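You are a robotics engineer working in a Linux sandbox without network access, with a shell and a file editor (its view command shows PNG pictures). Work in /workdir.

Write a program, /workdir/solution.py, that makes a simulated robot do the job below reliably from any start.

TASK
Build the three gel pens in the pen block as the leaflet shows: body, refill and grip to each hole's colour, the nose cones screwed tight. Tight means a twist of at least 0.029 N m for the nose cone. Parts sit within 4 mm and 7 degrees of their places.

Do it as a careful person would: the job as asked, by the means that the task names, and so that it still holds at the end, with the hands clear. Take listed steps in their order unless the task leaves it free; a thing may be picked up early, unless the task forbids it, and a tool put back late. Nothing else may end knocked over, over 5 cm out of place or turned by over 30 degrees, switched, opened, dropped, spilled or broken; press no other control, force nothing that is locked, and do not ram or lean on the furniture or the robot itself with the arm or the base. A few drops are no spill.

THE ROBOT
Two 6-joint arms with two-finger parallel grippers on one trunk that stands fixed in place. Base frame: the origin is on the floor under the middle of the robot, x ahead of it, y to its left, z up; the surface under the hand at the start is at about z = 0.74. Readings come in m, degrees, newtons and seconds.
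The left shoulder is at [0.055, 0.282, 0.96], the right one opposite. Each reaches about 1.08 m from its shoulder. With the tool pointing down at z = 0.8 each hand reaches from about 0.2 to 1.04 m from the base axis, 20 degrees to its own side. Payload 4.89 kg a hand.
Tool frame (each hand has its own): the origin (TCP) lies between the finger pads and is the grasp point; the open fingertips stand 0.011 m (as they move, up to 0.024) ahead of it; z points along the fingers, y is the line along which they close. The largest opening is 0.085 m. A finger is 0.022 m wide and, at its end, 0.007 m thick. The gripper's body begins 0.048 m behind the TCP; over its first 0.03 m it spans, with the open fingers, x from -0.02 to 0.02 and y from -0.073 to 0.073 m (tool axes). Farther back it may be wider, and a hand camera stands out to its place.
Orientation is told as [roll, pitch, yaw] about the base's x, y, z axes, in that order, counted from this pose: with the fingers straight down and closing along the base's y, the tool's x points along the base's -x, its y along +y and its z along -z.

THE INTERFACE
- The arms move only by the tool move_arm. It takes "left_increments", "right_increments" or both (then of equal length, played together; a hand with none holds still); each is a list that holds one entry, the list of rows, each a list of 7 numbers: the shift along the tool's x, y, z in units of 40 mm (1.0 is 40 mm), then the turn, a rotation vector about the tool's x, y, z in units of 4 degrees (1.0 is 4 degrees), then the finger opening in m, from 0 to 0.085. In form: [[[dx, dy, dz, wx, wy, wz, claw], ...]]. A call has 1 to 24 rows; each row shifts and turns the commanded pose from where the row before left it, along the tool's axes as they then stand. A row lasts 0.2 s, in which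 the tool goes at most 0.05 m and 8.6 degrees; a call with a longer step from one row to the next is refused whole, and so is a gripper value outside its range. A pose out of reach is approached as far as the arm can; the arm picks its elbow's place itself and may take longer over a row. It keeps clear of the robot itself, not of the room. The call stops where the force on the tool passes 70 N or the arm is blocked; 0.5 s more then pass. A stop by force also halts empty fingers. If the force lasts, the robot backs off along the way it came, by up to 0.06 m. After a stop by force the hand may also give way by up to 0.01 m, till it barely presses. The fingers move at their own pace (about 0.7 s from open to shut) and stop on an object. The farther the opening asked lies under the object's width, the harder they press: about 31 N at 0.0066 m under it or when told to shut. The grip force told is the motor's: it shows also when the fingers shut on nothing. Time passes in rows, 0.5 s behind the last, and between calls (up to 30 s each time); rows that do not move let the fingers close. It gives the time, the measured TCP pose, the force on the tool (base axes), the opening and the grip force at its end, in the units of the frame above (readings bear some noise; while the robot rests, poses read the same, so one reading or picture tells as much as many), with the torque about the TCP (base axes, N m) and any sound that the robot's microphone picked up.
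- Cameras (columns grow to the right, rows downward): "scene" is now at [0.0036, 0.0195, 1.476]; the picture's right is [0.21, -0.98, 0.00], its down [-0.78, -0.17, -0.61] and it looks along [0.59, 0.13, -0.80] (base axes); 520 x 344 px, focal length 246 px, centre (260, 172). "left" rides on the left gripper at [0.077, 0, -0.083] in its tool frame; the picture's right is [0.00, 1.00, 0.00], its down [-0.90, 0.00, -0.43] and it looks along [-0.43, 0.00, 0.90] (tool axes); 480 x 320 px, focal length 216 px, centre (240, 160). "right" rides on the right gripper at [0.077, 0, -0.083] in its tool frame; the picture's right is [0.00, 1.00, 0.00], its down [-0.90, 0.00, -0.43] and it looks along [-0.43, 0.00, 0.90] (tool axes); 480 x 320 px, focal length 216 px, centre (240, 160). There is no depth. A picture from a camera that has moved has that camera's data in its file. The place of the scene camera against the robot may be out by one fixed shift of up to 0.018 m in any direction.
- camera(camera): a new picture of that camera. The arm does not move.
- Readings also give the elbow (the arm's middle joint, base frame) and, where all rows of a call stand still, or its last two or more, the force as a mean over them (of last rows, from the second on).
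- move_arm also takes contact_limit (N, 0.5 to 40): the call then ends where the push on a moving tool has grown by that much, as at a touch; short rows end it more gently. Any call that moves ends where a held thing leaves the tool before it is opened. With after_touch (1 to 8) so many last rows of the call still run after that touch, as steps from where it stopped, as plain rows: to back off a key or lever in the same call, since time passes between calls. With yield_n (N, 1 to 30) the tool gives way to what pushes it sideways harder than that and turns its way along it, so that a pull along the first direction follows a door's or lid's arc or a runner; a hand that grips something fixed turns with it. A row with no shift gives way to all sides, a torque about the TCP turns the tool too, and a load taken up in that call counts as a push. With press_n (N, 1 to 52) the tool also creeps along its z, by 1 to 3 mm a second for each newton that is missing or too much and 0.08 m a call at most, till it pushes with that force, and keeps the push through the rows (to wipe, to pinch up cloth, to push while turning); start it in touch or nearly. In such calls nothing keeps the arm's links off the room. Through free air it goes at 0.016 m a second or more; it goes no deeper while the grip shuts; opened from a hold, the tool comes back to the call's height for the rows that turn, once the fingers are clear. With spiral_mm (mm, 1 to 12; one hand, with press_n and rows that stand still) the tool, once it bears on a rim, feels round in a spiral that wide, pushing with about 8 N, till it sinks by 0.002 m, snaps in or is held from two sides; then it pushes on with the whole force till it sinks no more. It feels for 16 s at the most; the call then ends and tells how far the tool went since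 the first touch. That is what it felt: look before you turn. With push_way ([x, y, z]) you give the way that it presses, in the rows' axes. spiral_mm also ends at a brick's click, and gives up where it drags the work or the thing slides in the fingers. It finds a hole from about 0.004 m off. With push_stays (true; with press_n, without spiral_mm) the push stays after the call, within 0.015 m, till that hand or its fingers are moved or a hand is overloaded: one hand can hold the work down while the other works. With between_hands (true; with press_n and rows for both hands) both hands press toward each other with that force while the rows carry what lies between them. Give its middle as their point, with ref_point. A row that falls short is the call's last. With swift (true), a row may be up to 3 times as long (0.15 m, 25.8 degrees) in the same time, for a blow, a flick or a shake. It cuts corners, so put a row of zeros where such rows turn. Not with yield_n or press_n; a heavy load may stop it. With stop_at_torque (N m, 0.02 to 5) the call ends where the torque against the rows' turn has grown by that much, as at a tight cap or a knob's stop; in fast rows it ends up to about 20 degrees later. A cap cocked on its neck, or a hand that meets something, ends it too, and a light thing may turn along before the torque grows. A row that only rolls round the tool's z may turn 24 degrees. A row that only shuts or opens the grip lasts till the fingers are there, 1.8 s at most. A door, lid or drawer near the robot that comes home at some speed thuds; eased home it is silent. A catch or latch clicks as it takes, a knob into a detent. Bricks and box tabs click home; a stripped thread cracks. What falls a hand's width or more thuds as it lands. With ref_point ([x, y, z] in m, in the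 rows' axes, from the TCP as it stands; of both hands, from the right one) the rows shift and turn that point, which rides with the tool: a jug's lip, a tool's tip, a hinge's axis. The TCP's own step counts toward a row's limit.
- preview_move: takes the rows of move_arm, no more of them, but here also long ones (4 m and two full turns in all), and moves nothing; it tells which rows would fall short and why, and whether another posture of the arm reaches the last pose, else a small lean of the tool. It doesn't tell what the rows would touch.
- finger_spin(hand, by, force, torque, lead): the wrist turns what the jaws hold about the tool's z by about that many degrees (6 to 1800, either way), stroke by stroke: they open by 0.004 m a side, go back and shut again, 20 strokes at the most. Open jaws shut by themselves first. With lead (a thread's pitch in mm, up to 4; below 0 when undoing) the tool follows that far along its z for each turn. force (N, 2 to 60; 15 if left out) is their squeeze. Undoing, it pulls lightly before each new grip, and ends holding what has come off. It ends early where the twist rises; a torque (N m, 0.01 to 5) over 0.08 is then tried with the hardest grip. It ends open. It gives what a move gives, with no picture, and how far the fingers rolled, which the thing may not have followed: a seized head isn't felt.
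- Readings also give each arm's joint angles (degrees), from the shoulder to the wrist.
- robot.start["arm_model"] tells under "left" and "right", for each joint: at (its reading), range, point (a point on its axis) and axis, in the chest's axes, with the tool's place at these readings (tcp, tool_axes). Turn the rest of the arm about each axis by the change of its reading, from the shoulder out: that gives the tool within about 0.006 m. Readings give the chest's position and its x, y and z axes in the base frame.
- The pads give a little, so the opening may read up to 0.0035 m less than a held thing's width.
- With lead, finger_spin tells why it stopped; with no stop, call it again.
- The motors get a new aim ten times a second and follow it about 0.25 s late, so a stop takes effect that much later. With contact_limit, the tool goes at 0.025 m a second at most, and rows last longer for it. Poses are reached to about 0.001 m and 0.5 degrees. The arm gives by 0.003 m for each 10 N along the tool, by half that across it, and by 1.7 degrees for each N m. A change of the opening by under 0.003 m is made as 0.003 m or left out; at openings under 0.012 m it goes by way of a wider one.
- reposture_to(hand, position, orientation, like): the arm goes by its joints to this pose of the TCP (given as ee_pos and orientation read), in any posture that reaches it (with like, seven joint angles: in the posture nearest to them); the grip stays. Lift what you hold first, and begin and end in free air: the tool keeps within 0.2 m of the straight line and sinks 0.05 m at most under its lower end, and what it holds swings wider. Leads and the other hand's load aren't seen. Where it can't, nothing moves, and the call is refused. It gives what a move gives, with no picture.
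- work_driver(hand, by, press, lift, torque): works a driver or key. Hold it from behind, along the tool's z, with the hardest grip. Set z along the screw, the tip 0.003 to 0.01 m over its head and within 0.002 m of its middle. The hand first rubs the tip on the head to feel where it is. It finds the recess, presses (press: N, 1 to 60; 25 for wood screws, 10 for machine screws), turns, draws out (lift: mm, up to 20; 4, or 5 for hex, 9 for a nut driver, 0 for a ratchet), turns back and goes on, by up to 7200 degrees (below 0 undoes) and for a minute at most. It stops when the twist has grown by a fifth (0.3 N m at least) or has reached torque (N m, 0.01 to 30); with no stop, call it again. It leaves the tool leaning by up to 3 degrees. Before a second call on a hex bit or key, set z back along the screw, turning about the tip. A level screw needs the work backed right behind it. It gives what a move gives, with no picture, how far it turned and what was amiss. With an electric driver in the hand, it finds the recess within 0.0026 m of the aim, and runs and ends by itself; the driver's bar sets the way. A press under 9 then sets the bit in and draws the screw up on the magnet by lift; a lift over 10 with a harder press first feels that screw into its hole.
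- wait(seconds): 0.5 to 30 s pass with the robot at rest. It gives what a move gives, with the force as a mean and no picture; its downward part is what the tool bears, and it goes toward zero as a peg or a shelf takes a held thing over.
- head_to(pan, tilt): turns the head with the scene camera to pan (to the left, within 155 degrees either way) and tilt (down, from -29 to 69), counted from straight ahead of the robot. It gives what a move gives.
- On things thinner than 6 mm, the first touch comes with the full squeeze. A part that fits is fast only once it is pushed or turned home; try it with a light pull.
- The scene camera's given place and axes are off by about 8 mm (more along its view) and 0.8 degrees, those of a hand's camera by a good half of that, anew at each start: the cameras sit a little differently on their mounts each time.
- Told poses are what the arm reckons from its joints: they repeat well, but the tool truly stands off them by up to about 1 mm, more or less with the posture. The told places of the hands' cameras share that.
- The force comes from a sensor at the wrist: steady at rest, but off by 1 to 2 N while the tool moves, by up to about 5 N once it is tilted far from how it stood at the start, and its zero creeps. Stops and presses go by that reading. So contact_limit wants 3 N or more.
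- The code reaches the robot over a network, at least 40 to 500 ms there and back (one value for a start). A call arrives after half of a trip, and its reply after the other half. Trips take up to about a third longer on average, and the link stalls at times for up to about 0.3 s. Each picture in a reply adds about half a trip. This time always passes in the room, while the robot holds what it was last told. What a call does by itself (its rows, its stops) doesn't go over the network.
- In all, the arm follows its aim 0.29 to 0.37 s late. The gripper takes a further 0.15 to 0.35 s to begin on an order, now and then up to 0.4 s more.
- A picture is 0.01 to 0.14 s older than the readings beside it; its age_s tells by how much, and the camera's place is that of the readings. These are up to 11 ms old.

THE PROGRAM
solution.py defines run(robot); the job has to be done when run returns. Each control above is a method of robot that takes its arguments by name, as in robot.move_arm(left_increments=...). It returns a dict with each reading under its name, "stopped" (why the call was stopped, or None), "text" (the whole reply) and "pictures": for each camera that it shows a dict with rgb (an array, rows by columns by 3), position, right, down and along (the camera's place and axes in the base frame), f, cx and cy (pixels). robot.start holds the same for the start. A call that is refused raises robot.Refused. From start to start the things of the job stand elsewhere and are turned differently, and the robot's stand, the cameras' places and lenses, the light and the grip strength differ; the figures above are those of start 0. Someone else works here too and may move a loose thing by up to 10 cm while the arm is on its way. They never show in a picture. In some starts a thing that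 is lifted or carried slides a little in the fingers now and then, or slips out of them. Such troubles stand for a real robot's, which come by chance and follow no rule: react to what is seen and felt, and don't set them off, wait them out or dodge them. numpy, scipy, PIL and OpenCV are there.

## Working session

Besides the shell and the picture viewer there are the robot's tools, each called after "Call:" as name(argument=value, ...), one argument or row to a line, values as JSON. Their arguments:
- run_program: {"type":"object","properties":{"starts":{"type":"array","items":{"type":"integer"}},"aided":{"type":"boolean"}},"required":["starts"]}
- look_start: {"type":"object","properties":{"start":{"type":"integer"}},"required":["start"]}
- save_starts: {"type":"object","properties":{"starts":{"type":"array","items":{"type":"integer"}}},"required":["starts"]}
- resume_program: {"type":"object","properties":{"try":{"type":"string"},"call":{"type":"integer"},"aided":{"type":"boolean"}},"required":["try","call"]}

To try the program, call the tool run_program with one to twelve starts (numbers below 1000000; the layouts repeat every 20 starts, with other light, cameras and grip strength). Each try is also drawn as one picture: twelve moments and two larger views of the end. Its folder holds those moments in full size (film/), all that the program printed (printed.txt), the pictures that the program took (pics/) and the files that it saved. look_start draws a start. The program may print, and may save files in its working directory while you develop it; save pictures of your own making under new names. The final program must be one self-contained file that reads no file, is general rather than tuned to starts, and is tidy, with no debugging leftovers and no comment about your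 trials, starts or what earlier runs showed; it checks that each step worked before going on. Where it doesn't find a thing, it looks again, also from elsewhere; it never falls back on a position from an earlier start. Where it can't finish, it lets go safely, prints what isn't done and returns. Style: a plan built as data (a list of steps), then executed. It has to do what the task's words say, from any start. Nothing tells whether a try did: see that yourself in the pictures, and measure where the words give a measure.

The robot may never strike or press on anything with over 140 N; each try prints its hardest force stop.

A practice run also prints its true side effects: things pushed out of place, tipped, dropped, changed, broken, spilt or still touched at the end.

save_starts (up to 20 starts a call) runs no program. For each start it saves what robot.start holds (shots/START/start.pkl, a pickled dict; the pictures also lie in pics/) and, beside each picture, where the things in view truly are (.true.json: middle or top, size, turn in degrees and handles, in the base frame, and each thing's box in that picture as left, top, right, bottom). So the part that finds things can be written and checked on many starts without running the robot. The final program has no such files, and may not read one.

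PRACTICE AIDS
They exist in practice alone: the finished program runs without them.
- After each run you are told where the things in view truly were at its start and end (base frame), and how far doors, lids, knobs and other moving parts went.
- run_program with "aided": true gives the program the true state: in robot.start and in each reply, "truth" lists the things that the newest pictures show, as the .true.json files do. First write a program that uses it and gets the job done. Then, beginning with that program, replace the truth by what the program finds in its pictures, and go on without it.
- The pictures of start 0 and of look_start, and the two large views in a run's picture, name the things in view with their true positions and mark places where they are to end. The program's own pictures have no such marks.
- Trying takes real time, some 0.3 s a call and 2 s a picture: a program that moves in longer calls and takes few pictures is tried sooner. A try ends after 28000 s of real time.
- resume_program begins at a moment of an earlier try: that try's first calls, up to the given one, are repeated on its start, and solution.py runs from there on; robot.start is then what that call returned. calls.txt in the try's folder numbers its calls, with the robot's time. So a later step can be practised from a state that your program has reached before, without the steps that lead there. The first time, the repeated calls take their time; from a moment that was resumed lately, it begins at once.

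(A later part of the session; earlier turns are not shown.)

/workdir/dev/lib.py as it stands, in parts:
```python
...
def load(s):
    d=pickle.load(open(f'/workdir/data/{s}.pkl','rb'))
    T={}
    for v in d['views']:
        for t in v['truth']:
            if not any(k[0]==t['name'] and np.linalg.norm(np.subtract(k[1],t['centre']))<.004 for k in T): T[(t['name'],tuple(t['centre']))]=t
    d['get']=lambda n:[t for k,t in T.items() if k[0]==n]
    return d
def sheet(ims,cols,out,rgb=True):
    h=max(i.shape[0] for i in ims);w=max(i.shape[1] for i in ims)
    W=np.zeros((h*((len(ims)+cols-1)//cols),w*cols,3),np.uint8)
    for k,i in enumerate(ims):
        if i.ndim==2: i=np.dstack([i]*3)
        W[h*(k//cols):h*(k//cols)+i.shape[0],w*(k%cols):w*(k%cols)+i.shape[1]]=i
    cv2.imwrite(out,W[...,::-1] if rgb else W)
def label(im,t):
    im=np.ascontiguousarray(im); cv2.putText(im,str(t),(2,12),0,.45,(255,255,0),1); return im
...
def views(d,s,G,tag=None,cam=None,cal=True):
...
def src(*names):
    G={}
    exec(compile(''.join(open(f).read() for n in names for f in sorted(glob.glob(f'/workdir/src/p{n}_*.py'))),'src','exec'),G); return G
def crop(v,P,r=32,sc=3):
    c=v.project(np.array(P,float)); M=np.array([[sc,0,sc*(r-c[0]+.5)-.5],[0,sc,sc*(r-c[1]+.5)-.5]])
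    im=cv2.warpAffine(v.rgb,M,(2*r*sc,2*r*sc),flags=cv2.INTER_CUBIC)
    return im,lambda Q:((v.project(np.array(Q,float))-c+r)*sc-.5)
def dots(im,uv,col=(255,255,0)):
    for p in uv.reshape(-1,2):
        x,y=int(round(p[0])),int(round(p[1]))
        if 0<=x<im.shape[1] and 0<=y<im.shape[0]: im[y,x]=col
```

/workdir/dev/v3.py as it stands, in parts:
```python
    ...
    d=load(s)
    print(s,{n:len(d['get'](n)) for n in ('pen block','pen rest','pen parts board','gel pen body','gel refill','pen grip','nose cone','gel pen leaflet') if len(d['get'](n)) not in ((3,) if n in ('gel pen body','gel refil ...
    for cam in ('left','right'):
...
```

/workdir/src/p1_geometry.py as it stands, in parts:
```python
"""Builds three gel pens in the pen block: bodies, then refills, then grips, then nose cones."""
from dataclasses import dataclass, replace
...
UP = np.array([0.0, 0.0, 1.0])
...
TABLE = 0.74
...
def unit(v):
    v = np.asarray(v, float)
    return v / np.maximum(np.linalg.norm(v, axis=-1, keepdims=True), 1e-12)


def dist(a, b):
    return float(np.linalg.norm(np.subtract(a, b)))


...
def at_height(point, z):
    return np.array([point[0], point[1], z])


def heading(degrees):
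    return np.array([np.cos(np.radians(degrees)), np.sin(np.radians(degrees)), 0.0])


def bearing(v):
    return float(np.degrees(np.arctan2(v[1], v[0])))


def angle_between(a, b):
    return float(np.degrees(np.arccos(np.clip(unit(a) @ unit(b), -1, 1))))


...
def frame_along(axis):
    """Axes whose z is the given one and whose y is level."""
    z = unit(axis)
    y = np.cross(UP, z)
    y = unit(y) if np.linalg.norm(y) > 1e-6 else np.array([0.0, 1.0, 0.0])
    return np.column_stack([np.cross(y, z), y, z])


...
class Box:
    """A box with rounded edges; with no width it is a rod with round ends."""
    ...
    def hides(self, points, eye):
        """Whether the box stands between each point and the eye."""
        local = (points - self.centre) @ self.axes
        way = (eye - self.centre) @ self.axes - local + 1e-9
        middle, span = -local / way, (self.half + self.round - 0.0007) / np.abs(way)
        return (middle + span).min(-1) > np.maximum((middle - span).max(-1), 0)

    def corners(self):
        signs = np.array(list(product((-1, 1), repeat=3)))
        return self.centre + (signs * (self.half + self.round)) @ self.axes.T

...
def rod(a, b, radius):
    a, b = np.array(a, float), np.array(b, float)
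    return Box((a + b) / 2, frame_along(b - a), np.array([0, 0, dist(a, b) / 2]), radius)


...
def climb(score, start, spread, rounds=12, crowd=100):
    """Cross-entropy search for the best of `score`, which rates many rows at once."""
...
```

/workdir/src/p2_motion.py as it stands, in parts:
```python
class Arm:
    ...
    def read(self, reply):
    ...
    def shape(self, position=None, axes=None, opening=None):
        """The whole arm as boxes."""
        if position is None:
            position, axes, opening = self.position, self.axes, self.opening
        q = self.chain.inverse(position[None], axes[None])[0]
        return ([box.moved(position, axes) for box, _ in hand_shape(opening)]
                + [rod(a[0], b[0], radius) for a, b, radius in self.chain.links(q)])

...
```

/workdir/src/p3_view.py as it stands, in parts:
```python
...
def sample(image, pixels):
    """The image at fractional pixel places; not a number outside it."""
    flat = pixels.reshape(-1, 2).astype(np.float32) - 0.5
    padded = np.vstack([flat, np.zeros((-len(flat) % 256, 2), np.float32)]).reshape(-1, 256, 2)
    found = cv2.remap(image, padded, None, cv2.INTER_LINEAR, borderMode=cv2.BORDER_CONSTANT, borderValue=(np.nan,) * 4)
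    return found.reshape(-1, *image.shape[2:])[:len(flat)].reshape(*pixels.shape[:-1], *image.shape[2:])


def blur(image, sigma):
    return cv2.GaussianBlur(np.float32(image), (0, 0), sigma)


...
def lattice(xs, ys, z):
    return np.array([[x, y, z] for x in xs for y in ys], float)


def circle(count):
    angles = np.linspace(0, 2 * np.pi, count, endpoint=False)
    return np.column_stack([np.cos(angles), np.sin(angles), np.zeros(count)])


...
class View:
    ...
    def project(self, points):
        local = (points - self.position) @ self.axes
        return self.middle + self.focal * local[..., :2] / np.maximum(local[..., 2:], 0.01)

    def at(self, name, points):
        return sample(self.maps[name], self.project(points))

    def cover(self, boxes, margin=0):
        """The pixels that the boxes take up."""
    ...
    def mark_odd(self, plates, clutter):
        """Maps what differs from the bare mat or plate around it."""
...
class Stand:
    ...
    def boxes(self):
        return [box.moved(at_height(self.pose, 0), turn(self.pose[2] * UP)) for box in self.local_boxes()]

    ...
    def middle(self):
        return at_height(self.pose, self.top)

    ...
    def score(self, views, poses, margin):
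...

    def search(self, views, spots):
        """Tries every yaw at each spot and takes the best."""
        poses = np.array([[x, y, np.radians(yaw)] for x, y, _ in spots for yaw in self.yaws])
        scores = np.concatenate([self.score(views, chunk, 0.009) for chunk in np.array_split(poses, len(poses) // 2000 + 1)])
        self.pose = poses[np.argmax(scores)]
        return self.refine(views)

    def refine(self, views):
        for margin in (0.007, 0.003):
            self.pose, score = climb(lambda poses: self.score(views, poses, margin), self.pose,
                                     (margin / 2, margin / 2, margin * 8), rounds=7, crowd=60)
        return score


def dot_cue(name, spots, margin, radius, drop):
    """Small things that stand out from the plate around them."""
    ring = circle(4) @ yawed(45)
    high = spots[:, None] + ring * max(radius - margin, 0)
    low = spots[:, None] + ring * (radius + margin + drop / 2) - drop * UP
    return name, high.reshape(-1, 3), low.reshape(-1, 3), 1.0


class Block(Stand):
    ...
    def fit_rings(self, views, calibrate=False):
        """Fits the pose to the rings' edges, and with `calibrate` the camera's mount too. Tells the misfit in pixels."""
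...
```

```bash
cd /workdir; python - <<'E'
s=open('src/p3_view.py').read()
old=s[s.index('    def search(self, views, spots):'):s.index('    def refine(self, views):')]
new='''    def search(self, views, middle, reach):
        """Tries every yaw at each spot within reach that is not bare mat, and takes the best."""
        steps = np.arange(-reach, reach + 0.001, 0.012)
        spots = lattice(middle[0] + steps, middle[1] + steps, self.top + 0.005)
        bare = np.mean([np.nan_to_num(view.at("mat", spots[:, None] + 0.025 * circle(6)), nan=0.8).mean(1) for view in views], 0)
        spots = spots[(bare < max(0.7, bare.min() + 0.01)) & (spots[:, 0] > 0.3)]
        poses = np.array([[x, y, np.radians(yaw)] for x, y, _ in spots for yaw in self.yaws])
        scores = np.concatenate([self.score(views, chunk, 0.009) for chunk in np.array_split(poses, len(poses) // 2000 + 1)])
        self.pose = poses[np.argmax(scores)]
        return self.refine(views)

'''
open('src/p3_view.py','w').write(s.replace(old,new))
E
cat > dev/t_stand.py <<'E'
import sys; sys.path.insert(0,'dev')
from lib import *
G=src(1,3); globals().update(G)
np.set_printoptions(precision=1,suppress=True,linewidth=200)
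names={Block:'pen block',Board:'pen parts board',Rest:'pen rest',Leaflet:'gel pen leaflet'}
ims=[]
for s in range(20,40):
    d=load(s); v=views(d,s,G,'clear'); line=f'{s}'; hv=views(d,s,G)
    t0=time.time(); out={}
    for K,n in names.items():
        k=K(); t=d['get'](n)[0]; c=np.array(t['centre'][:2]); yaw=t['yaw']
        if K is Leaflet: yaw+=90; c=c-heading(yaw)[:2]*.0965
        sc0=k.search(v,(.6,.1),.5); m=180 if K is Block else 360
        w=[x for x in hv if x.tag=={Block:'block',Board:'board',Rest:'rest',Leaflet:'block'}[K]][:3]
        sc=k.search(w,k.pose,.036)
        if K is Block: line+=f' {k.fit_rings(w):.2f}'
        line+=f' | {sc0:.1f} {sc:.1f} {(k.pose[:2]-c)*1000} {(np.degrees(k.pose[2])-yaw+m/2)%m-m/2:.0f}'; out[K]=k
    print(line,round(time.time()-t0,1))
    if s in (20,26,30):
      for x in [[x for x in hv if x.tag==t][i] for t,i in (('block',1),('rest',1),('board',2))]:
        im=cv2.resize(x.rgb,None,fx=1.1,fy=1.1)
        for k in out.values():
            for b in k.boxes():
                C=b.corners()
                for i,j in combinations(range(8),2):
                    if bin(i^j).count('1')==1: dots(im,1.1*x.project(C[i]+np.linspace(0,1,int(dist(C[i],C[j])/.004)+2)[:,None]*(C[j]-C[i]))-.5,(255,0,0))
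        ims.append(im)
sheet(ims,3,'view/a.png')
E
python dev/t_stand.py
```

```text
20 0.25 | 1.4 2.1 [ 0.2 -0.1] -0 | 2.7 2.8 [ 0.8 -1.5] -0 | 2.0 2.9 [0.1 1.6] -1 | 1.9 1.1 [4.6 6.7] 1 7.1
21 0.25 | 1.0 2.1 [ 0.2 -0.1] 0 | 2.5 3.0 [-1.1  0.5] -0 | 1.5 2.7 [-0.4  1.4] -0 | 1.7 1.3 [1.9 2.9] 0 7.7
22 0.17 | 1.1 2.1 [ 0.  -0.1] -0 | 2.7 2.7 [-1.  -1.4] -0 | 1.8 2.6 [-1.3  1. ] -0 | 1.4 0.8 [ 2.8 -2. ] 0 4.6
23 0.18 | 1.3 2.2 [ 0.  -0.1] -0 | 2.8 2.9 [0.7 0.4] 1 | 2.0 2.2 [-1.1  2.3] -179 | 1.9 1.2 [1.9 4.7] -0 5.8
24 0.24 | 1.3 2.2 [-0.  -0.1] 0 | 2.6 2.9 [0.  0.2] -0 | 1.9 2.7 [-0.1  0.1] -0 | 1.5 0.9 [ 3.6 -0.8] 0 6.4
25 0.22 | 1.3 2.2 [-0.  0.] -0 | 2.7 2.9 [ 1.8 -0.2] 0 | 2.3 2.9 [-0.5  1.4] 0 | 1.8 0.8 [2.4 1. ] -0 5.0
26 0.20 | 1.1 2.2 [-0.1  0.1] 0 | 2.6 2.9 [-0.3 -0.8] -0 | 2.3 2.7 [-0.2  1.7] 1 | 1.4 1.4 [ 2.5 -0.8] 0 5.8
27 0.25 | 1.3 1.7 [0. 0.] -0 | 2.7 2.7 [-0.6 -1.1] 0 | 2.2 2.1 [-1.8  2.4] 180 | 1.6 1.1 [4.3 1.9] 0 4.1
28 0.15 | 1.3 2.0 [ 0.1 -0.1] -0 | 2.6 2.8 [0.9 1. ] 1 | 2.0 2.6 [-0.3  2.4] 0 | 1.4 1.1 [ -2.4 -50. ] 0 4.5
29 0.26 | 1.0 2.2 [ 0.1 -0.1] -0 | 2.7 2.8 [ 1.1 -1.1] -1 | 1.7 2.6 [-0.6  1.8] 0 | 1.4 0.9 [2.3 2.2] 0 5.1
30 0.32 | 1.5 2.1 [ 0.1 -0.1] -0 | 2.7 2.8 [-0.1 -0.4] -0 | 2.0 2.9 [-1.   0.6] -1 | 1.7 0.9 [ 6.9 17.8] 0 7.6
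31 0.14 | 0.9 2.2 [ 0.  -0.1] -0 | 2.8 3.0 [-0.3 -1.5] -1 | 2.2 2.7 [-1.1 -0.9] 0 | 1.7 0.9 [ 2.5 -3.3] 0 7.7
32 0.24 | 1.4 2.1 [ 0. -0.] 0 | 3.0 2.9 [-0.5  0.6] 0 | 1.9 2.7 [-1.6  1.8] -0 | 2.1 1.2 [2.3 2.5] -0 7.5
33 0.34 | 1.3 2.1 [ 0.1 -0.1] -0 | 2.6 3.0 [-0.8 -0.4] -0 | 2.4 2.8 [0.4 2.3] 0 | 1.8 1.2 [3.3 0.9] 1 6.6
34 0.21 | 1.0 2.1 [ 0.2 -0. ] 0 | 2.8 2.9 [ 0.7 -0.6] -2 | 1.5 2.7 [-0.8  2.5] 0 | 1.4 1.3 [ 2.4 -0.4] -0 6.8
35 0.25 | 1.2 2.1 [ 0.1 -0. ] 0 | 2.6 2.9 [ 0.3 -0.4] -0 | 1.8 2.6 [-0.6  1.9] -0 | 1.7 1.3 [2.8 1.1] -0 7.2
36 0.24 | 1.3 2.2 [-0.  0.] -0 | 2.6 2.9 [-0.5 -0.4] 0 | 1.8 2.5 [-0.7  1.8] 179 | 1.6 1.1 [3.4 2.1] -0 6.8
37 0.19 | 1.2 2.2 [0. 0.] 0 | 2.5 2.9 [-0.8 -1.4] 0 | 1.9 2.7 [-1.2  1.2] 0 | 1.4 1.1 [ 2.6 -0.4] 0 6.7
38 0.26 | 1.1 2.1 [-0.1 -0.1] 0 | 2.6 2.8 [0.2 0.1] 0 | 2.5 2.9 [ 0.2 -0.1] 0 | 1.2 0.8 [3.4 1.4] 0 5.9
39 0.26 | 1.4 2.0 [ 0.1 -0.1] -0 | 2.8 2.8 [ 0.5 -0.8] 0 | 2.4 2.3 [-0.5 -0.2] 180 | 1.7 1.0 [2.2 2. ] -0 5.4
```

View /workdir/view/a.png

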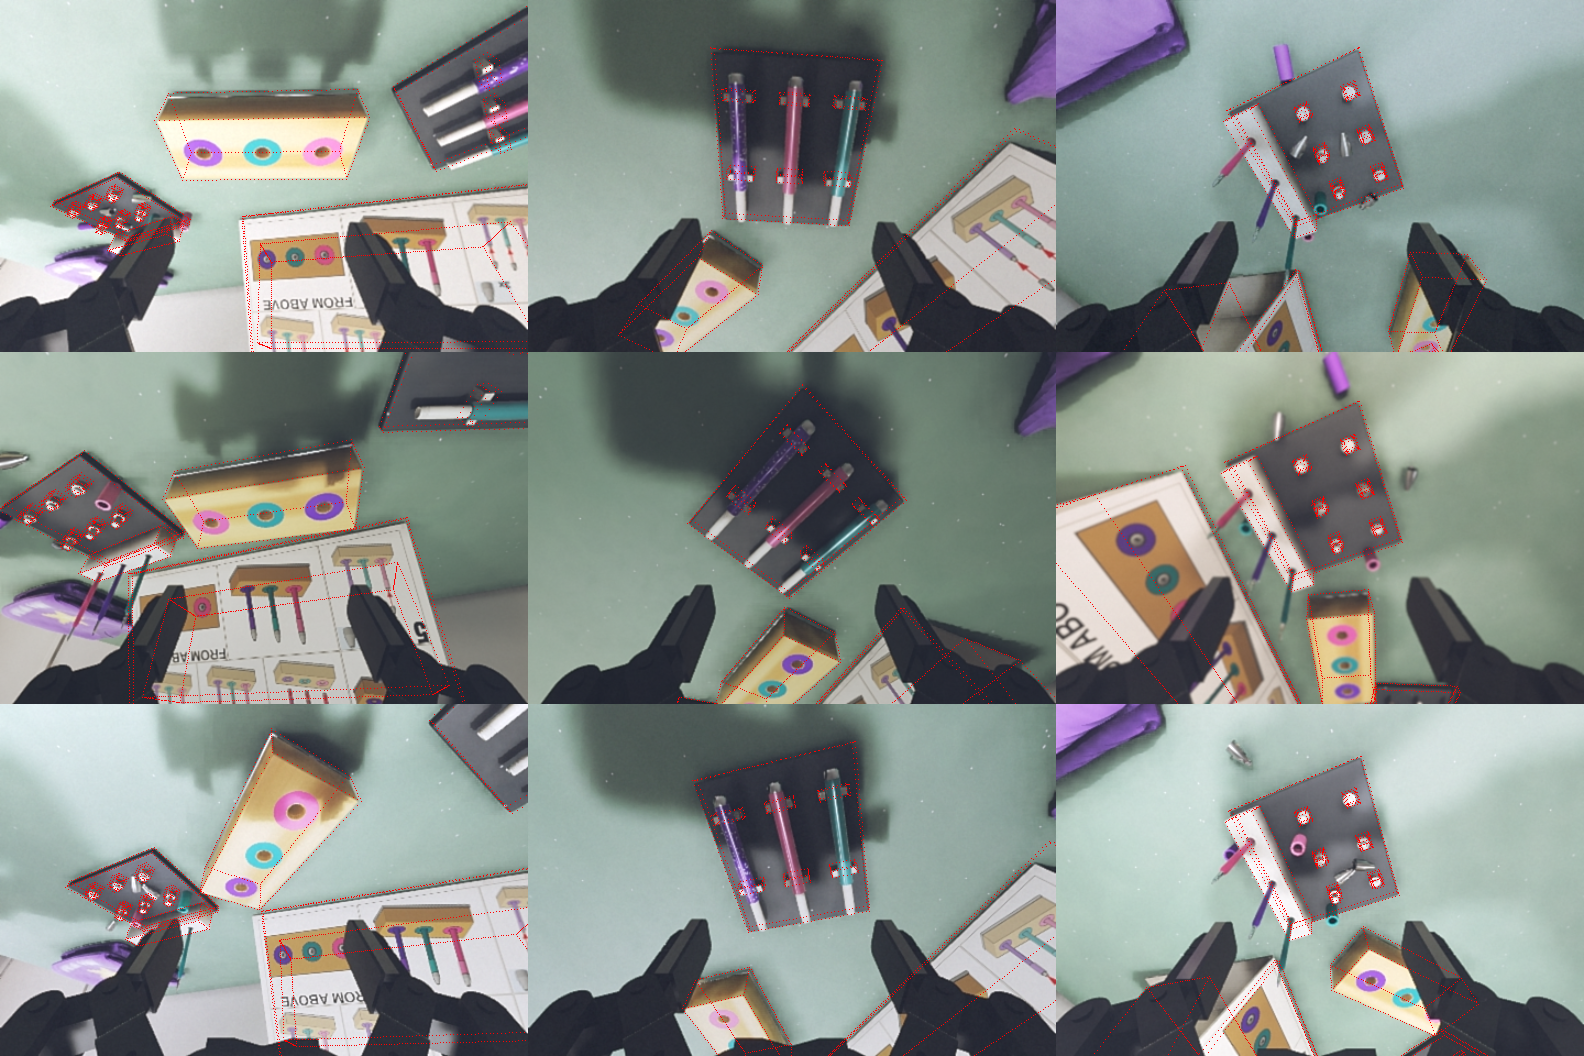

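```bash
cd /workdir; python - <<'E'
s=open('src/p3_view.py').read()
old=s[s.index('        self.pose = poses[np.argmax(scores)]'):s.index('def dot_cue')]
new='''        best = poses[np.argmax(scores)]
        turns = (0, np.pi) if max(self.yaws) > 180 else (0,)
        self.pose, score = max((self.refined(views, best + (0, 0, yaw)) for yaw in turns), key=lambda fit: fit[1])
        return score

    def refined(self, views, pose):
        """The best pose near the given one, and its score."""
        first = pose
        for margin in (0.007, 0.003):
            pose, score = climb(lambda x: self.score(views, x, margin) - 50 * ((x - first)[:, :2] ** 2).sum(1), pose,
                                (margin / 2, margin / 2, margin * 8), rounds=7, crowd=60)
        return pose, score


'''
open('src/p3_view.py','w').write(s.replace(old,new))
E
cat > dev/v5.py <<'E'
import sys; sys.path.insert(0,'dev')
from lib import *
G=src(1,3); globals().update(G)
ims=[]
for s in (20,22,27,33,37):
    d=load(s)
    v=views(d,s,G,'board')
    t=d['get']('gel refill')[1]
    for i in (4,5):
        im,P=crop(v[min(i,len(v)-1)],np.add(t['centre'],[0,0,.02]),r=52,sc=3)
        for z in (.864,.854,.844,.834,.78): dots(im,P(np.array([[t['centre'][0],t['centre'][1],z]]))+np.array([[k,0] for k in range(12,22)]),(255,0,0))
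        ims.append(im)
for s in (20,22,27,33,37):
    d=load(s)
    v=views(d,s,G,'rest')[0]
    t=d['get']('gel pen body')[1]
    im,P=crop(v,t['centre'],r=78,sc=2); ims.append(im)
sheet(ims,5,'view/a.png')
E
python dev/v5.py
```

```text
(no output)
```

View /workdir/view/a.png

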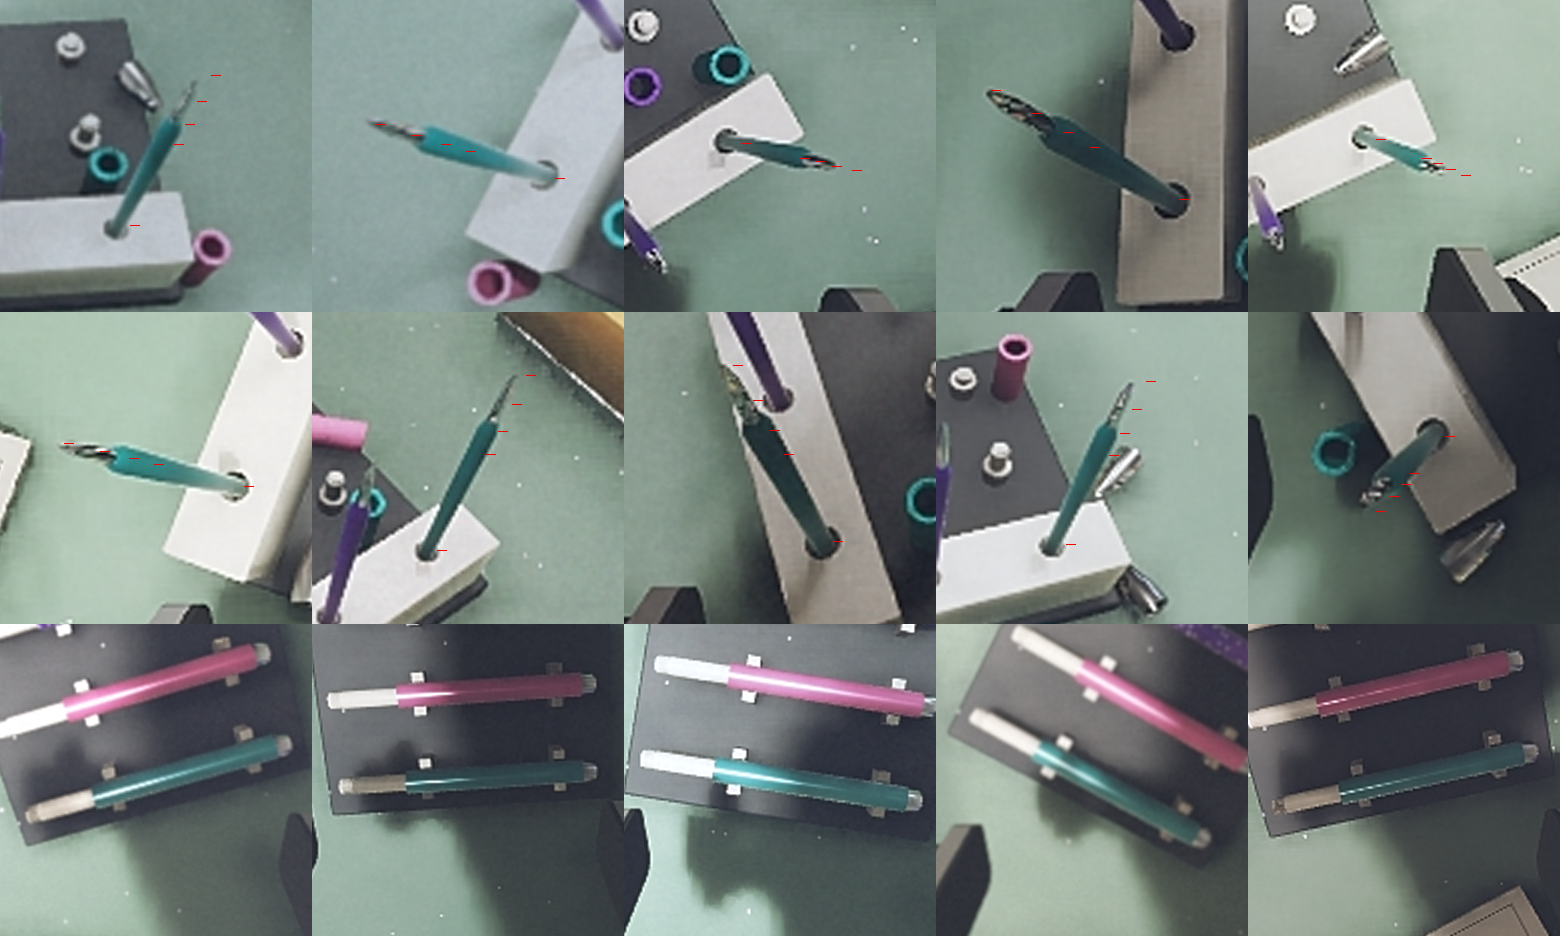

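```bash
cd /workdir; cat > src/p4_parts.py <<'E'


# ---------------------------------------------------------------- the parts

@dataclass(frozen=True)
class Kind:
    """A round part. Lengths count from its middle toward the end that is up in the pen."""
    name: str
    stations: tuple
    radii: tuple
    dyed: tuple
    seat: float
    lying_tilt: float = 90.0

    def radius(self, along):
        return np.interp(along, self.stations, self.radii)

    @property
    def half(self):
        return self.stations[-1]


BODY = Kind("body", (-0.066, 0.032, 0.0321, 0.066), (0.0057, 0.0057, 0.00475, 0.00475), (-0.059, 0.032), 0.818)
REFILL = Kind("refill", (-0.0555, 0.0375, 0.0376, 0.0555), (0.0028, 0.0028, 0.002, 0.0008), (-0.0555, 0.0375), 0.844)
GRIP = Kind("grip", (-0.014, 0.014), (0.00665, 0.00665), (-0.014, 0.014), 0.864)
CONE = Kind("nose cone", (-0.011, -0.005, 0.011), (0.00645, 0.00645, 0.0028), (), 0.889, 103.0)


@dataclass
class Part:
    kind: Kind
    colour: str
    centre: np.ndarray
    axis: np.ndarray
    score: float = 0.0

    def point(self, along):
        return self.centre + along * self.axis

    def tilt(self):
        return angle_between(self.axis, UP)

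    def boxes(self):
        """Rods that enclose it closely."""
        kind, frame = self.kind, frame_along(self.axis)
        if kind is CONE:
            return [rod(self.point(-0.0065), self.point(-0.0035), 0.0066), rod(self.point(0), self.point(0.008), 0.0045)]
        radius = max(kind.radii)
        return [Box(self.centre, frame, np.array([0, 0, kind.half - radius / 2]), radius)]


def outline(kind):
    """Points round a part's outline: station, angle from the outermost way, which end, and length of edge."""
    low, high = kind.dyed or (-kind.half, kind.half)
    count = 12 if kind.half > 0.03 else 7
    rows = [(low + (i + 0.5) * (high - low) / count, side * np.pi / 2, 0, (high - low) / count)
            for i in range(count) for side in (-1, 1)]
    rows += [(station, angle, end, 0.52 * kind.radius(station))
             for station, end in ((low, -1), (high, 1)) for angle in np.radians(np.arange(-75, 76, 30))]
    rows += [(station, side * np.pi / 2, 0, 0.006) for station in np.arange(high + 0.003, kind.half, 0.005) for side in (-1, 1)]
    return np.array(rows).T


def likeness(kind, colour, views, poses, margin, blockers):
    """How well parts at these poses (rows of middle and axis) match the pictures."""
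    station, angle, end, length = (column[:, None] for column in outline(kind))
    radius, main = kind.radius(station), station[:, 0] <= (kind.dyed or (0, kind.half))[1]
    centre, axis = poses[:, None, :3], unit(poses[:, None, 3:])
    spine = centre + station * axis
    evidence, tones = (colour, "tone") if kind.dyed else ("odd", "bare")
    total, count = np.zeros(len(poses)), np.full(len(poses), 0.5)
    for view in views:
        ray = unit(centre - view.position)
        slant = (ray * axis).sum(-1, keepdims=True)
        side, onward = unit(np.cross(axis, ray)), unit(axis - slant * ray)
        radial = np.cos(angle) * end * -np.sign(slant) * unit(ray - slant * axis) + np.sin(angle) * side
        normal = np.cos(angle) * end * onward + np.sin(angle) * side * np.where(end, np.abs(slant), 1)
        weight = (length * np.where(end, np.linalg.norm(normal, axis=-1, keepdims=True), np.sqrt(1 - slant ** 2)))[..., 0]
        points = spine + radius * radial
        edge = view.project(points)
        out = view.project(points + 0.001 * unit(normal)) - edge
        step = unit(out) * np.maximum(np.linalg.norm(out, axis=-1, keepdims=True) * margin * 1000, 1.2)
        core = view.project(spine + 0.4 * radius * radial - end * 0.003 * axis)
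        inner, outer, middle, around = sample(view.maps[evidence], np.stack([edge - step, edge + step, core, edge + step + 2 * out]))
        change = np.linalg.norm(np.subtract(*sample(view.maps[tones], np.stack([edge - step, edge + step]))), axis=-1)
        shown = ~np.isnan(change)
        for box in blockers:
            shown &= ~box.hides(points, view.position)
        match = np.tanh(3 * change) * 0.6 + main * (inner - outer + 0.5 * (middle - np.nan_to_num(around)))
        weight = weight / weight.sum(1, keepdims=True) * shown * ~np.isnan(match)
        total += (weight * np.nan_to_num(match)).sum(1)
        count += 0.3 * (weight.sum(1) > 0.05) + 0.7 * weight.sum(1)
    return total / count


def ground_height(points, plates):
    height = np.full(points.shape[:-1], TABLE)
    for box in plates:
        over = (np.abs((points - box.centre) @ box.axes)[..., :2] < box.half[:2]).all(-1)
        height = np.where(over, np.maximum(height, box.centre[2] + box.half[2]), height)
    return height


def gap_below(kind, poses, plates):
    """How far each pose hovers over the table or the plates."""
    stations = np.linspace(-kind.half, kind.half, 9)[:, None]
    axis = unit(poses[:, None, 3:])
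    lowest = poses[:, None, :3] + stations * axis + kind.radius(stations) * unit(axis * axis[..., 2:] - UP)
    return (lowest[..., 2] - ground_height(lowest, plates)).min(1)


def fit_part(guess, views, blockers, plates=None, reach=0.002, sway=0.15):
    """The pose near the guess that matches best. With `plates` the part must rest on them or on the table."""
    kind, pose = guess.kind, np.concatenate([guess.centre, guess.axis])

    def score(poses):
        fit = likeness(kind, guess.colour, views, poses, margin, blockers)
        return fit if plates is None else fit - 0.15 * np.tanh(np.abs(gap_below(kind, poses, plates)) / 0.002) ** 2

    for margin, share in ((0.002, 1.0), (0.0009, 0.4)):
        pose, fit = climb(score, pose, share * np.repeat([reach, sway * min(1, 0.014 / kind.half)], 3), rounds=8, crowd=84)
    return replace(guess, centre=pose[:3], axis=unit(pose[3:]), score=fit)


def resting_poses(kind, spot, plates):
    """Ways that a part can lie or stand near a spot."""
    steps = np.arange(-2, 3) * max(0.003, kind.half / 6)
    tilt = np.radians(kind.lying_tilt)
    axes = list(circle(12 if kind.half < 0.03 else 48) * np.sin(tilt) + np.cos(tilt) * UP) + [UP] * (kind.half < 0.03)
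    if kind.half < 0.03:
        poses = np.array([[*point, *axis] for point in lattice(spot[0] + steps, spot[1] + steps, 0.8) for axis in axes])
    else:
        poses = np.array([[*(at_height(spot, 0.8) + 2 * step * axis), *axis] for step in steps for axis in axes])
    poses[:, 2] -= gap_below(kind, poses, plates)
    return poses


def find_near(kind, colour, spot, views, blockers, plates):
    """The best match for a part that rests near a spot."""
    poses = resting_poses(kind, spot, plates)
    scores = likeness(kind, colour, views, poses, 0.002, blockers)
    fits = []
    for _ in range(3):
        best = poses[np.argmax(scores)]
        fits.append(fit_part(Part(kind, colour, best[:3], best[3:]), views, blockers, plates))
        alike = poses[:, 3:] @ best[3:]
        scores[(np.abs(alike) if kind is GRIP else alike) > 0.8] = -1
    return max(fits, key=lambda part: part.score)


def peaks(evidence, views, middle, reach, plates, clutter, count):
    """Spots on the table and the plates where the pictures agree on something."""
    steps = np.arange(-reach, reach, 0.0025)
    spots = np.stack(np.meshgrid(middle[0] + steps, middle[1] + steps, [0.0], indexing="ij"), -1)[:, :, 0]
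    spots[..., 2] = ground_height(spots, plates) + 0.007
    total, seen = np.zeros(spots.shape[:2]), np.full(spots.shape[:2], 0.7)
    for view in views:
        image = np.where(view.cover(clutter), np.nan, view.maps[evidence])
        if evidence == "odd":
            image = image * (1 - view.maps["vivid"])
        value = sample(np.float32(image), view.project(spots))
        total, seen = total + np.nan_to_num(value), seen + ~np.isnan(value)
    blob = blur(total / seen, 1.3) - blur(total / seen, 6)
    tops = np.argwhere((blob == ndimage.maximum_filter(blob, 5)) & (blob > 0.07))
    return [spots[i, j] for i, j in sorted(tops, key=lambda top: -blob[tuple(top)])[:count]]
E
cat > dev/t_parts.py <<'E'
import sys; sys.path.insert(0,'dev')
from lib import *
G=src(1,3,4); globals().update(G)
np.set_printoptions(precision=1,suppress=True,linewidth=200)
def stands(d,s,hv):
    out={}
    for K,n,tag in ((Block,'pen block','block'),(Board,'pen parts board','board'),(Rest,'pen rest','rest'),(Leaflet,'gel pen leaflet','block')):
        k=K(); t=d['get'](n)[0]; c=np.array(t['centre'][:2]); yaw=t['yaw']
        if K is Leaflet: yaw+=90; c=c-heading(yaw)[:2]*.0965
        k.pose=np.r_[c,np.radians(yaw)]
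        if K is Board: k.pose=k.refined([v for v in hv if v.tag==tag][:4],k.pose)[0]
        out[K]=k
    return out
def draw(v,p,r=24,sc=4,t=None):
    im,P=crop(v,p.centre,r=r,sc=sc); f=frame_along(p.axis)
    for st in p.kind.stations: dots(im,P(p.point(st)+circle(40)@f.T*p.kind.radius(st)))
    return im
if __name__=='__main__':
  ims=[];E={}
  for s in map(int,sys.argv[1:]):
    d=load(s); hv=views(d,s,G); S=stands(d,s,hv); t0=time.time()
    plates=[S[Board].boxes()[0],S[Rest].boxes()[0]]; blockers=[plates[0],S[Board].boxes()[1],S[Block].boxes()[0]]
    clutter=S[Board].boxes()[1:]+S[Block].boxes()+S[Leaflet].boxes()+[replace(plates[1],half=plates[1].half+(0,0,.022))]+[rod(at_height(t['centre'],.78),at_height(t['centre'],.864),.004) for t in d['get']('gel refill')]
    for v in hv:
        if v.tag not in('block','rest'): v.mark_odd(plates,clutter)
    bv=[v for v in hv if v.tag=='board'][:4]; found=[]
    for c in COLOURS:
        ps=peaks(c,bv,S[Board].pose,.2,plates,clutter,2)
        fits=sorted((find_near(GRIP,c,p,bv,blockers,plates) for p in ps),key=lambda p:-p.score)
        if fits: found.append(fits[0])
        else: print('none',c)
    for v in bv: v.mark_odd(plates,clutter+[b for p in found for b in p.boxes()])
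    fits=sorted((find_near(CONE,None,p,bv,blockers,plates) for p in peaks('odd',bv,S[Board].pose,.2,plates,clutter,8)),key=lambda p:-p.score)
    cones=[]
    for p in fits:
        if all(dist(p.centre,q.centre)>.011 for q in cones): cones.append(p)
    line=f'{s} t={time.time()-t0:.0f} rest:{[round(p.score,2) for p in cones[3:5]]}'
    for p in found+cones[:3]:
        t=min(d['get']('pen grip' if p.kind is GRIP else 'nose cone'),key=lambda t:dist(t['centre'],p.centre))
        cv=[v for v in hv if v.tag.endswith(str(t['centre']))]
        q=find_near(p.kind,p.colour,p.centre,cv+bv[:1],blockers,plates)
        tl=q.tilt(); tt=t['tilt']
        if p.kind is GRIP: tl=min(tl,180-tl); tt=min(tt,180-tt)
        e=(q.centre-t['centre'])*1000; E.setdefault(p.kind.name,[]).append(np.r_[e,tl-tt])
        line+=f'\n   {p.kind.name[-4:]} {p.score:.2f} {dist(p.centre,t["centre"])*1000:.1f} | n{len(cv)} {q.score:.2f} {e} tilt {tl:.0f}/{tt}' if max(abs(e))>1.5 or abs(tl-tt)>8 or dist(p.centre,t["centre"])>.003 or p.score<.5 else f' ok{p.score:.2f}/{q.score:.2f}'
        if p.kind is CONE: ims.append(label(draw((cv or bv)[0],q),s))
    print(line,flush=True)
  for k,e in E.items(): print(k,np.mean(e,0),np.std(e,0))
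  sheet(ims,8,f'view/a{sys.argv[1]}.png')
E
export OMP_NUM_THREADS=1; python dev/t_parts.py $(seq 20 29) > /tmp/a.txt 2>&1 & python dev/t_parts.py $(seq 30 39) > /tmp/b.txt 2>&1; wait; cat /tmp/a.txt /tmp/b.txt
```

```text
20 t=11 rest:[0.73, 0.63] ok1.32/1.32 ok1.54/1.43 ok1.54/1.55
   cone 1.04 1.4 | n3 0.75 [ 0.3 -0.8  2.3] tilt 116/103
   cone 1.01 1.0 | n2 1.05 [0.3 1.  1. ] tilt 94/103 ok0.76/0.75
21 t=9 rest:[0.54, 0.52]
   grip 1.17 0.5 | n0 1.20 [ 2.2 -2.   1.3] tilt 17/0 ok1.43/1.35 ok1.20/1.11 ok1.17/1.13
   cone 0.98 8.2 | n3 1.01 [0.5 0.1 0.7] tilt 106/103 ok0.80/1.15
22 t=7 rest:[0.76, 0.62]
   grip 1.30 1.0 | n0 1.08 [-1.1  0.6  0.9] tilt 9/0 ok1.28/0.98 ok1.43/1.19 ok1.32/0.72
   cone 1.00 1.6 | n3 0.84 [-0.6 -0.1  2.4] tilt 116/103 ok0.93/1.06
23 t=7 rest:[0.65, 0.65] ok1.43/1.39 ok1.52/1.35 ok1.28/1.24
   cone 1.17 2.5 | n3 1.23 [-1.  -0.5  3.3] tilt 123/103
   cone 1.06 2.3 | n3 0.92 [ 1.1 -0.7  3.7] tilt 125/103
   cone 0.94 8.2 | n3 0.63 [0.2 1.  0.9] tilt 107/103
24 t=6 rest:[0.63, 0.61] ok1.46/1.32 ok1.51/1.13 ok1.57/1.42 ok1.28/0.86
   cone 1.01 1.0 | n3 0.76 [0.3 0.5 0.9] tilt 94/103
   cone 0.93 1.4 | n0 0.82 [-7.2 -1.1  6.1] tilt 61/103
25 t=7 rest:[0.68, 0.67] ok1.38/1.43 ok1.57/1.47 ok1.66/1.46 ok1.08/0.81
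   cone 1.04 8.5 | n3 0.86 [1.2 0.  0.4] tilt 104/103
   cone 0.83 3.2 | n3 0.54 [ 3.6 -6.   2.6] tilt 7/74
26 t=7 rest:[0.64, 0.63] ok1.39/1.36
   grip 1.21 4.7 | n0 1.28 [ 3.4 -0.5  1.4] tilt 21/0 ok1.52/1.48 ok1.02/0.76
   cone 0.88 7.2 | n3 0.86 [-2.7 -3.9  2.6] tilt 22/65
   cone 0.65 122.8 | n3 0.53 [ 73.6 -99.8  -2.7] tilt 115/65
27 t=8 rest:[0.9, 0.64] ok1.45/1.52 ok1.55/1.38 ok1.50/1.43
   cone 1.17 3.1 | n3 0.53 [-1.1  1.9  1.6] tilt 5/136
   cone 1.06 0.8 | n3 0.60 [-2.4  2.6  7.8] tilt 24/103 ok0.93/1.05
28 t=9 rest:[0.73, 0.64] ok1.22/1.47 ok1.46/1.35
   grip 1.31 0.9 | n1 1.37 [0.1 1.5 0.3] tilt 5/0
   cone 1.43 0.5 | n3 0.74 [0.8 0.2 2. ] tilt 113/103
   cone 1.32 0.9 | n3 0.70 [-0.2 -1.4  3.2] tilt 120/103
   cone 1.16 1.3 | n3 0.80 [-0.8 -0.7  1.7] tilt 113/104
29 t=11 rest:[0.53, 0.5] ok1.56/1.56 ok1.28/1.25 ok1.13/1.37
   cone 0.82 1.3 | n3 0.62 [-0.7  1.4  1. ] tilt 94/103
   cone 0.75 3.8 | n3 0.71 [ 0.2 -3.2  7.7] tilt 20/103
   cone 0.59 112.1 | n3 0.40 [  20.8 -110.1    0.6] tilt 105/103
grip [ 0.1 -0.   0.5  3.2] [0.9 0.7 0.5 5. ]
nose cone [ 2.8 -7.4  1.8 -9.4] [13.8 26.1  2.2 36.7]
30 t=12 rest:[0.72, 0.7] ok1.46/1.42 ok1.58/1.34 ok1.26/1.33 ok0.95/0.81 ok0.92/0.87
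   cone 0.83 208.3 | n3 0.73 [201.4  72.7  -9.1] tilt 95/103
31 t=12 rest:[0.58, 0.55]
   grip 1.51 2.2 | n3 1.50 [-1.   0.   3.5] tilt 78/90 ok1.42/1.33
   grip 0.89 5.1 | n3 1.04 [-2.1  1.5  3.5] tilt 78/90 ok1.24/1.09 ok1.03/0.67
   cone 1.00 2.4 | n3 1.12 [-2.6  1.9  4.2] tilt 129/103
32 t=11 rest:[0.6, 0.59] ok1.42/1.35 ok1.38/1.43
   grip 1.41 1.2 | n0 1.28 [-0.6 -0.4  6.7] tilt 60/90
   cone 1.16 0.8 | n3 0.69 [ 1.5 -1.5  4.3] tilt 129/103 ok1.11/0.79
   cone 1.07 4.0 | n3 0.65 [1.  7.7 0.5] tilt 5/62
33 t=11 rest:[0.63, 0.62] ok1.50/1.61 ok1.56/1.31 ok1.39/1.34
   cone 1.16 1.3 | n3 0.61 [-0.1 -2.5  4.2] tilt 130/103
   cone 1.14 0.5 | n3 0.55 [1.1 2.1 3.9] tilt 129/103
   cone 0.73 10.2 | n3 0.55 [6.2 5.2 7. ] tilt 13/103
34 t=11 rest:[0.63, 0.61] ok1.00/1.25
   grip 1.23 4.3 | n2 1.35 [-0.5  0.5  0.5] tilt 90/90 ok1.61/1.42
   cone 0.83 4.1 | n3 0.77 [-2.6  1.9  5.4] tilt 138/103
   cone 0.77 8.6 | n3 0.99 [ 0.5  0.6 -0. ] tilt 101/103
   cone 0.73 8.8 | n3 0.53 [3.4 0.2 2.3] tilt 115/103
35 t=10 rest:[0.78, 0.59] ok1.36/1.63
   grip 1.37 2.1 | n2 1.34 [-0.9 -0.   1.8] tilt 60/72 ok1.36/1.25
   cone 1.24 0.6 | n3 0.76 [ 0.5 -1.2  4.7] tilt 135/103
   cone 0.96 195.1 | n3 0.77 [189.1 -52.    0.8] tilt 96/103
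   cone 0.83 0.8 | n3 0.73 [-0.5 -0.1  0.6] tilt 118/103
36 t=11 rest:[0.65, 0.62] ok1.55/1.54 ok1.53/1.29 ok1.58/1.34
   cone 1.05 1.3 | n0 0.87 [-1.9  0.9  4.7] tilt 135/103 ok1.02/0.99
   cone 0.85 6.9 | n3 0.73 [-0.4 -1.5  7.3] tilt 19/103
37 t=11 rest:[0.71, 0.65] ok1.52/1.35 ok1.10/1.14 ok1.65/1.55 ok1.23/0.95
   cone 1.16 0.3 | n3 0.73 [1.1 0.1 1.6] tilt 112/103
   cone 1.10 1.6 | n3 0.77 [-1.1 -1.1  2.8] tilt 117/103
38 t=10 rest:[0.56, 0.55] ok1.29/1.39 ok1.47/1.35 ok1.57/1.52
   cone 1.06 1.4 | n3 0.93 [1.2 0.9 1.5] tilt 111/103
   cone 0.95 0.5 | n3 0.62 [ 0.2 -2.1  2. ] tilt 87/103
   cone 0.64 143.2 | n0 0.56 [   1.7 -151.9    2.2] tilt 115/103
39 t=11 rest:[0.71, 0.6] ok1.52/1.50 ok1.52/1.41 ok1.51/1.34
   cone 0.81 6.0 | n3 0.84 [-0.4 -4.1  1.9] tilt 26/63
   cone 0.80 2.2 | n3 0.75 [-1.1 -2.1  2. ] tilt 114/103 ok0.79/0.73
grip [-0.2  0.   0.9  0.1] [0.6 0.5 1.4 7.3]
nose cone [13.3 -4.3  1.9 -0.6] [48.7 32.   2.9 30.1]
```

```bash
cd /workdir; cat > dev/v6.py <<'E'
import sys; sys.path.insert(0,'dev')
from t_parts import *
ims=[]
for s in map(int,sys.argv[1:]):
    d=load(s); hv=views(d,s,G); S=stands(d,s,hv)
    plates=[S[Board].boxes()[0],S[Rest].boxes()[0]]; blockers=[plates[0],S[Board].boxes()[1],S[Block].boxes()[0]]
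    clutter=S[Board].boxes()[1:]+S[Block].boxes()+S[Leaflet].boxes()+[rod(at_height(t['centre'],.78),at_height(t['centre'],.864),.004) for t in d['get']('gel refill')]
    for t in d['get']('nose cone'):
        cv=[v for v in hv if v.tag.endswith(str(t['centre']))]
        if len(cv)<3: continue
        for v in cv: v.mark_odd(plates,clutter)
        q=find_near(CONE,None,np.array(t['centre']),cv,blockers,plates); print(s,t['centre'],t['yaw'],t['tilt'],round(bearing(q.axis)),round(q.tilt()))
        for v in cv:
            ims.append(label(draw(v,q,r=26,sc=5),s))
            rgb=v.rgb; o=v.maps['odd']; v.rgb=np.uint8(np.where(np.isnan(o)[...,None],(0,0,120),np.nan_to_num(o)[...,None]*255)); ims.append(draw(v,q,r=26,sc=5)); v.rgb=rgb
sheet(ims[:36],6,'view/a.png')
E
python dev/v6.py 33 28
```

```text
33 [0.506, -0.076, 0.745] -12.0 103 -150 9
33 [0.551, -0.176, 0.755] -82.0 103 -175 116
33 [0.507, -0.101, 0.745] -169.0 103 105 28
28 [0.628, 0.015, 0.745] -100.0 104 169 106
28 [0.508, -0.044, 0.745] 3.0 103 164 91
28 [0.524, 0.017, 0.745] -100.0 103 95 30
```

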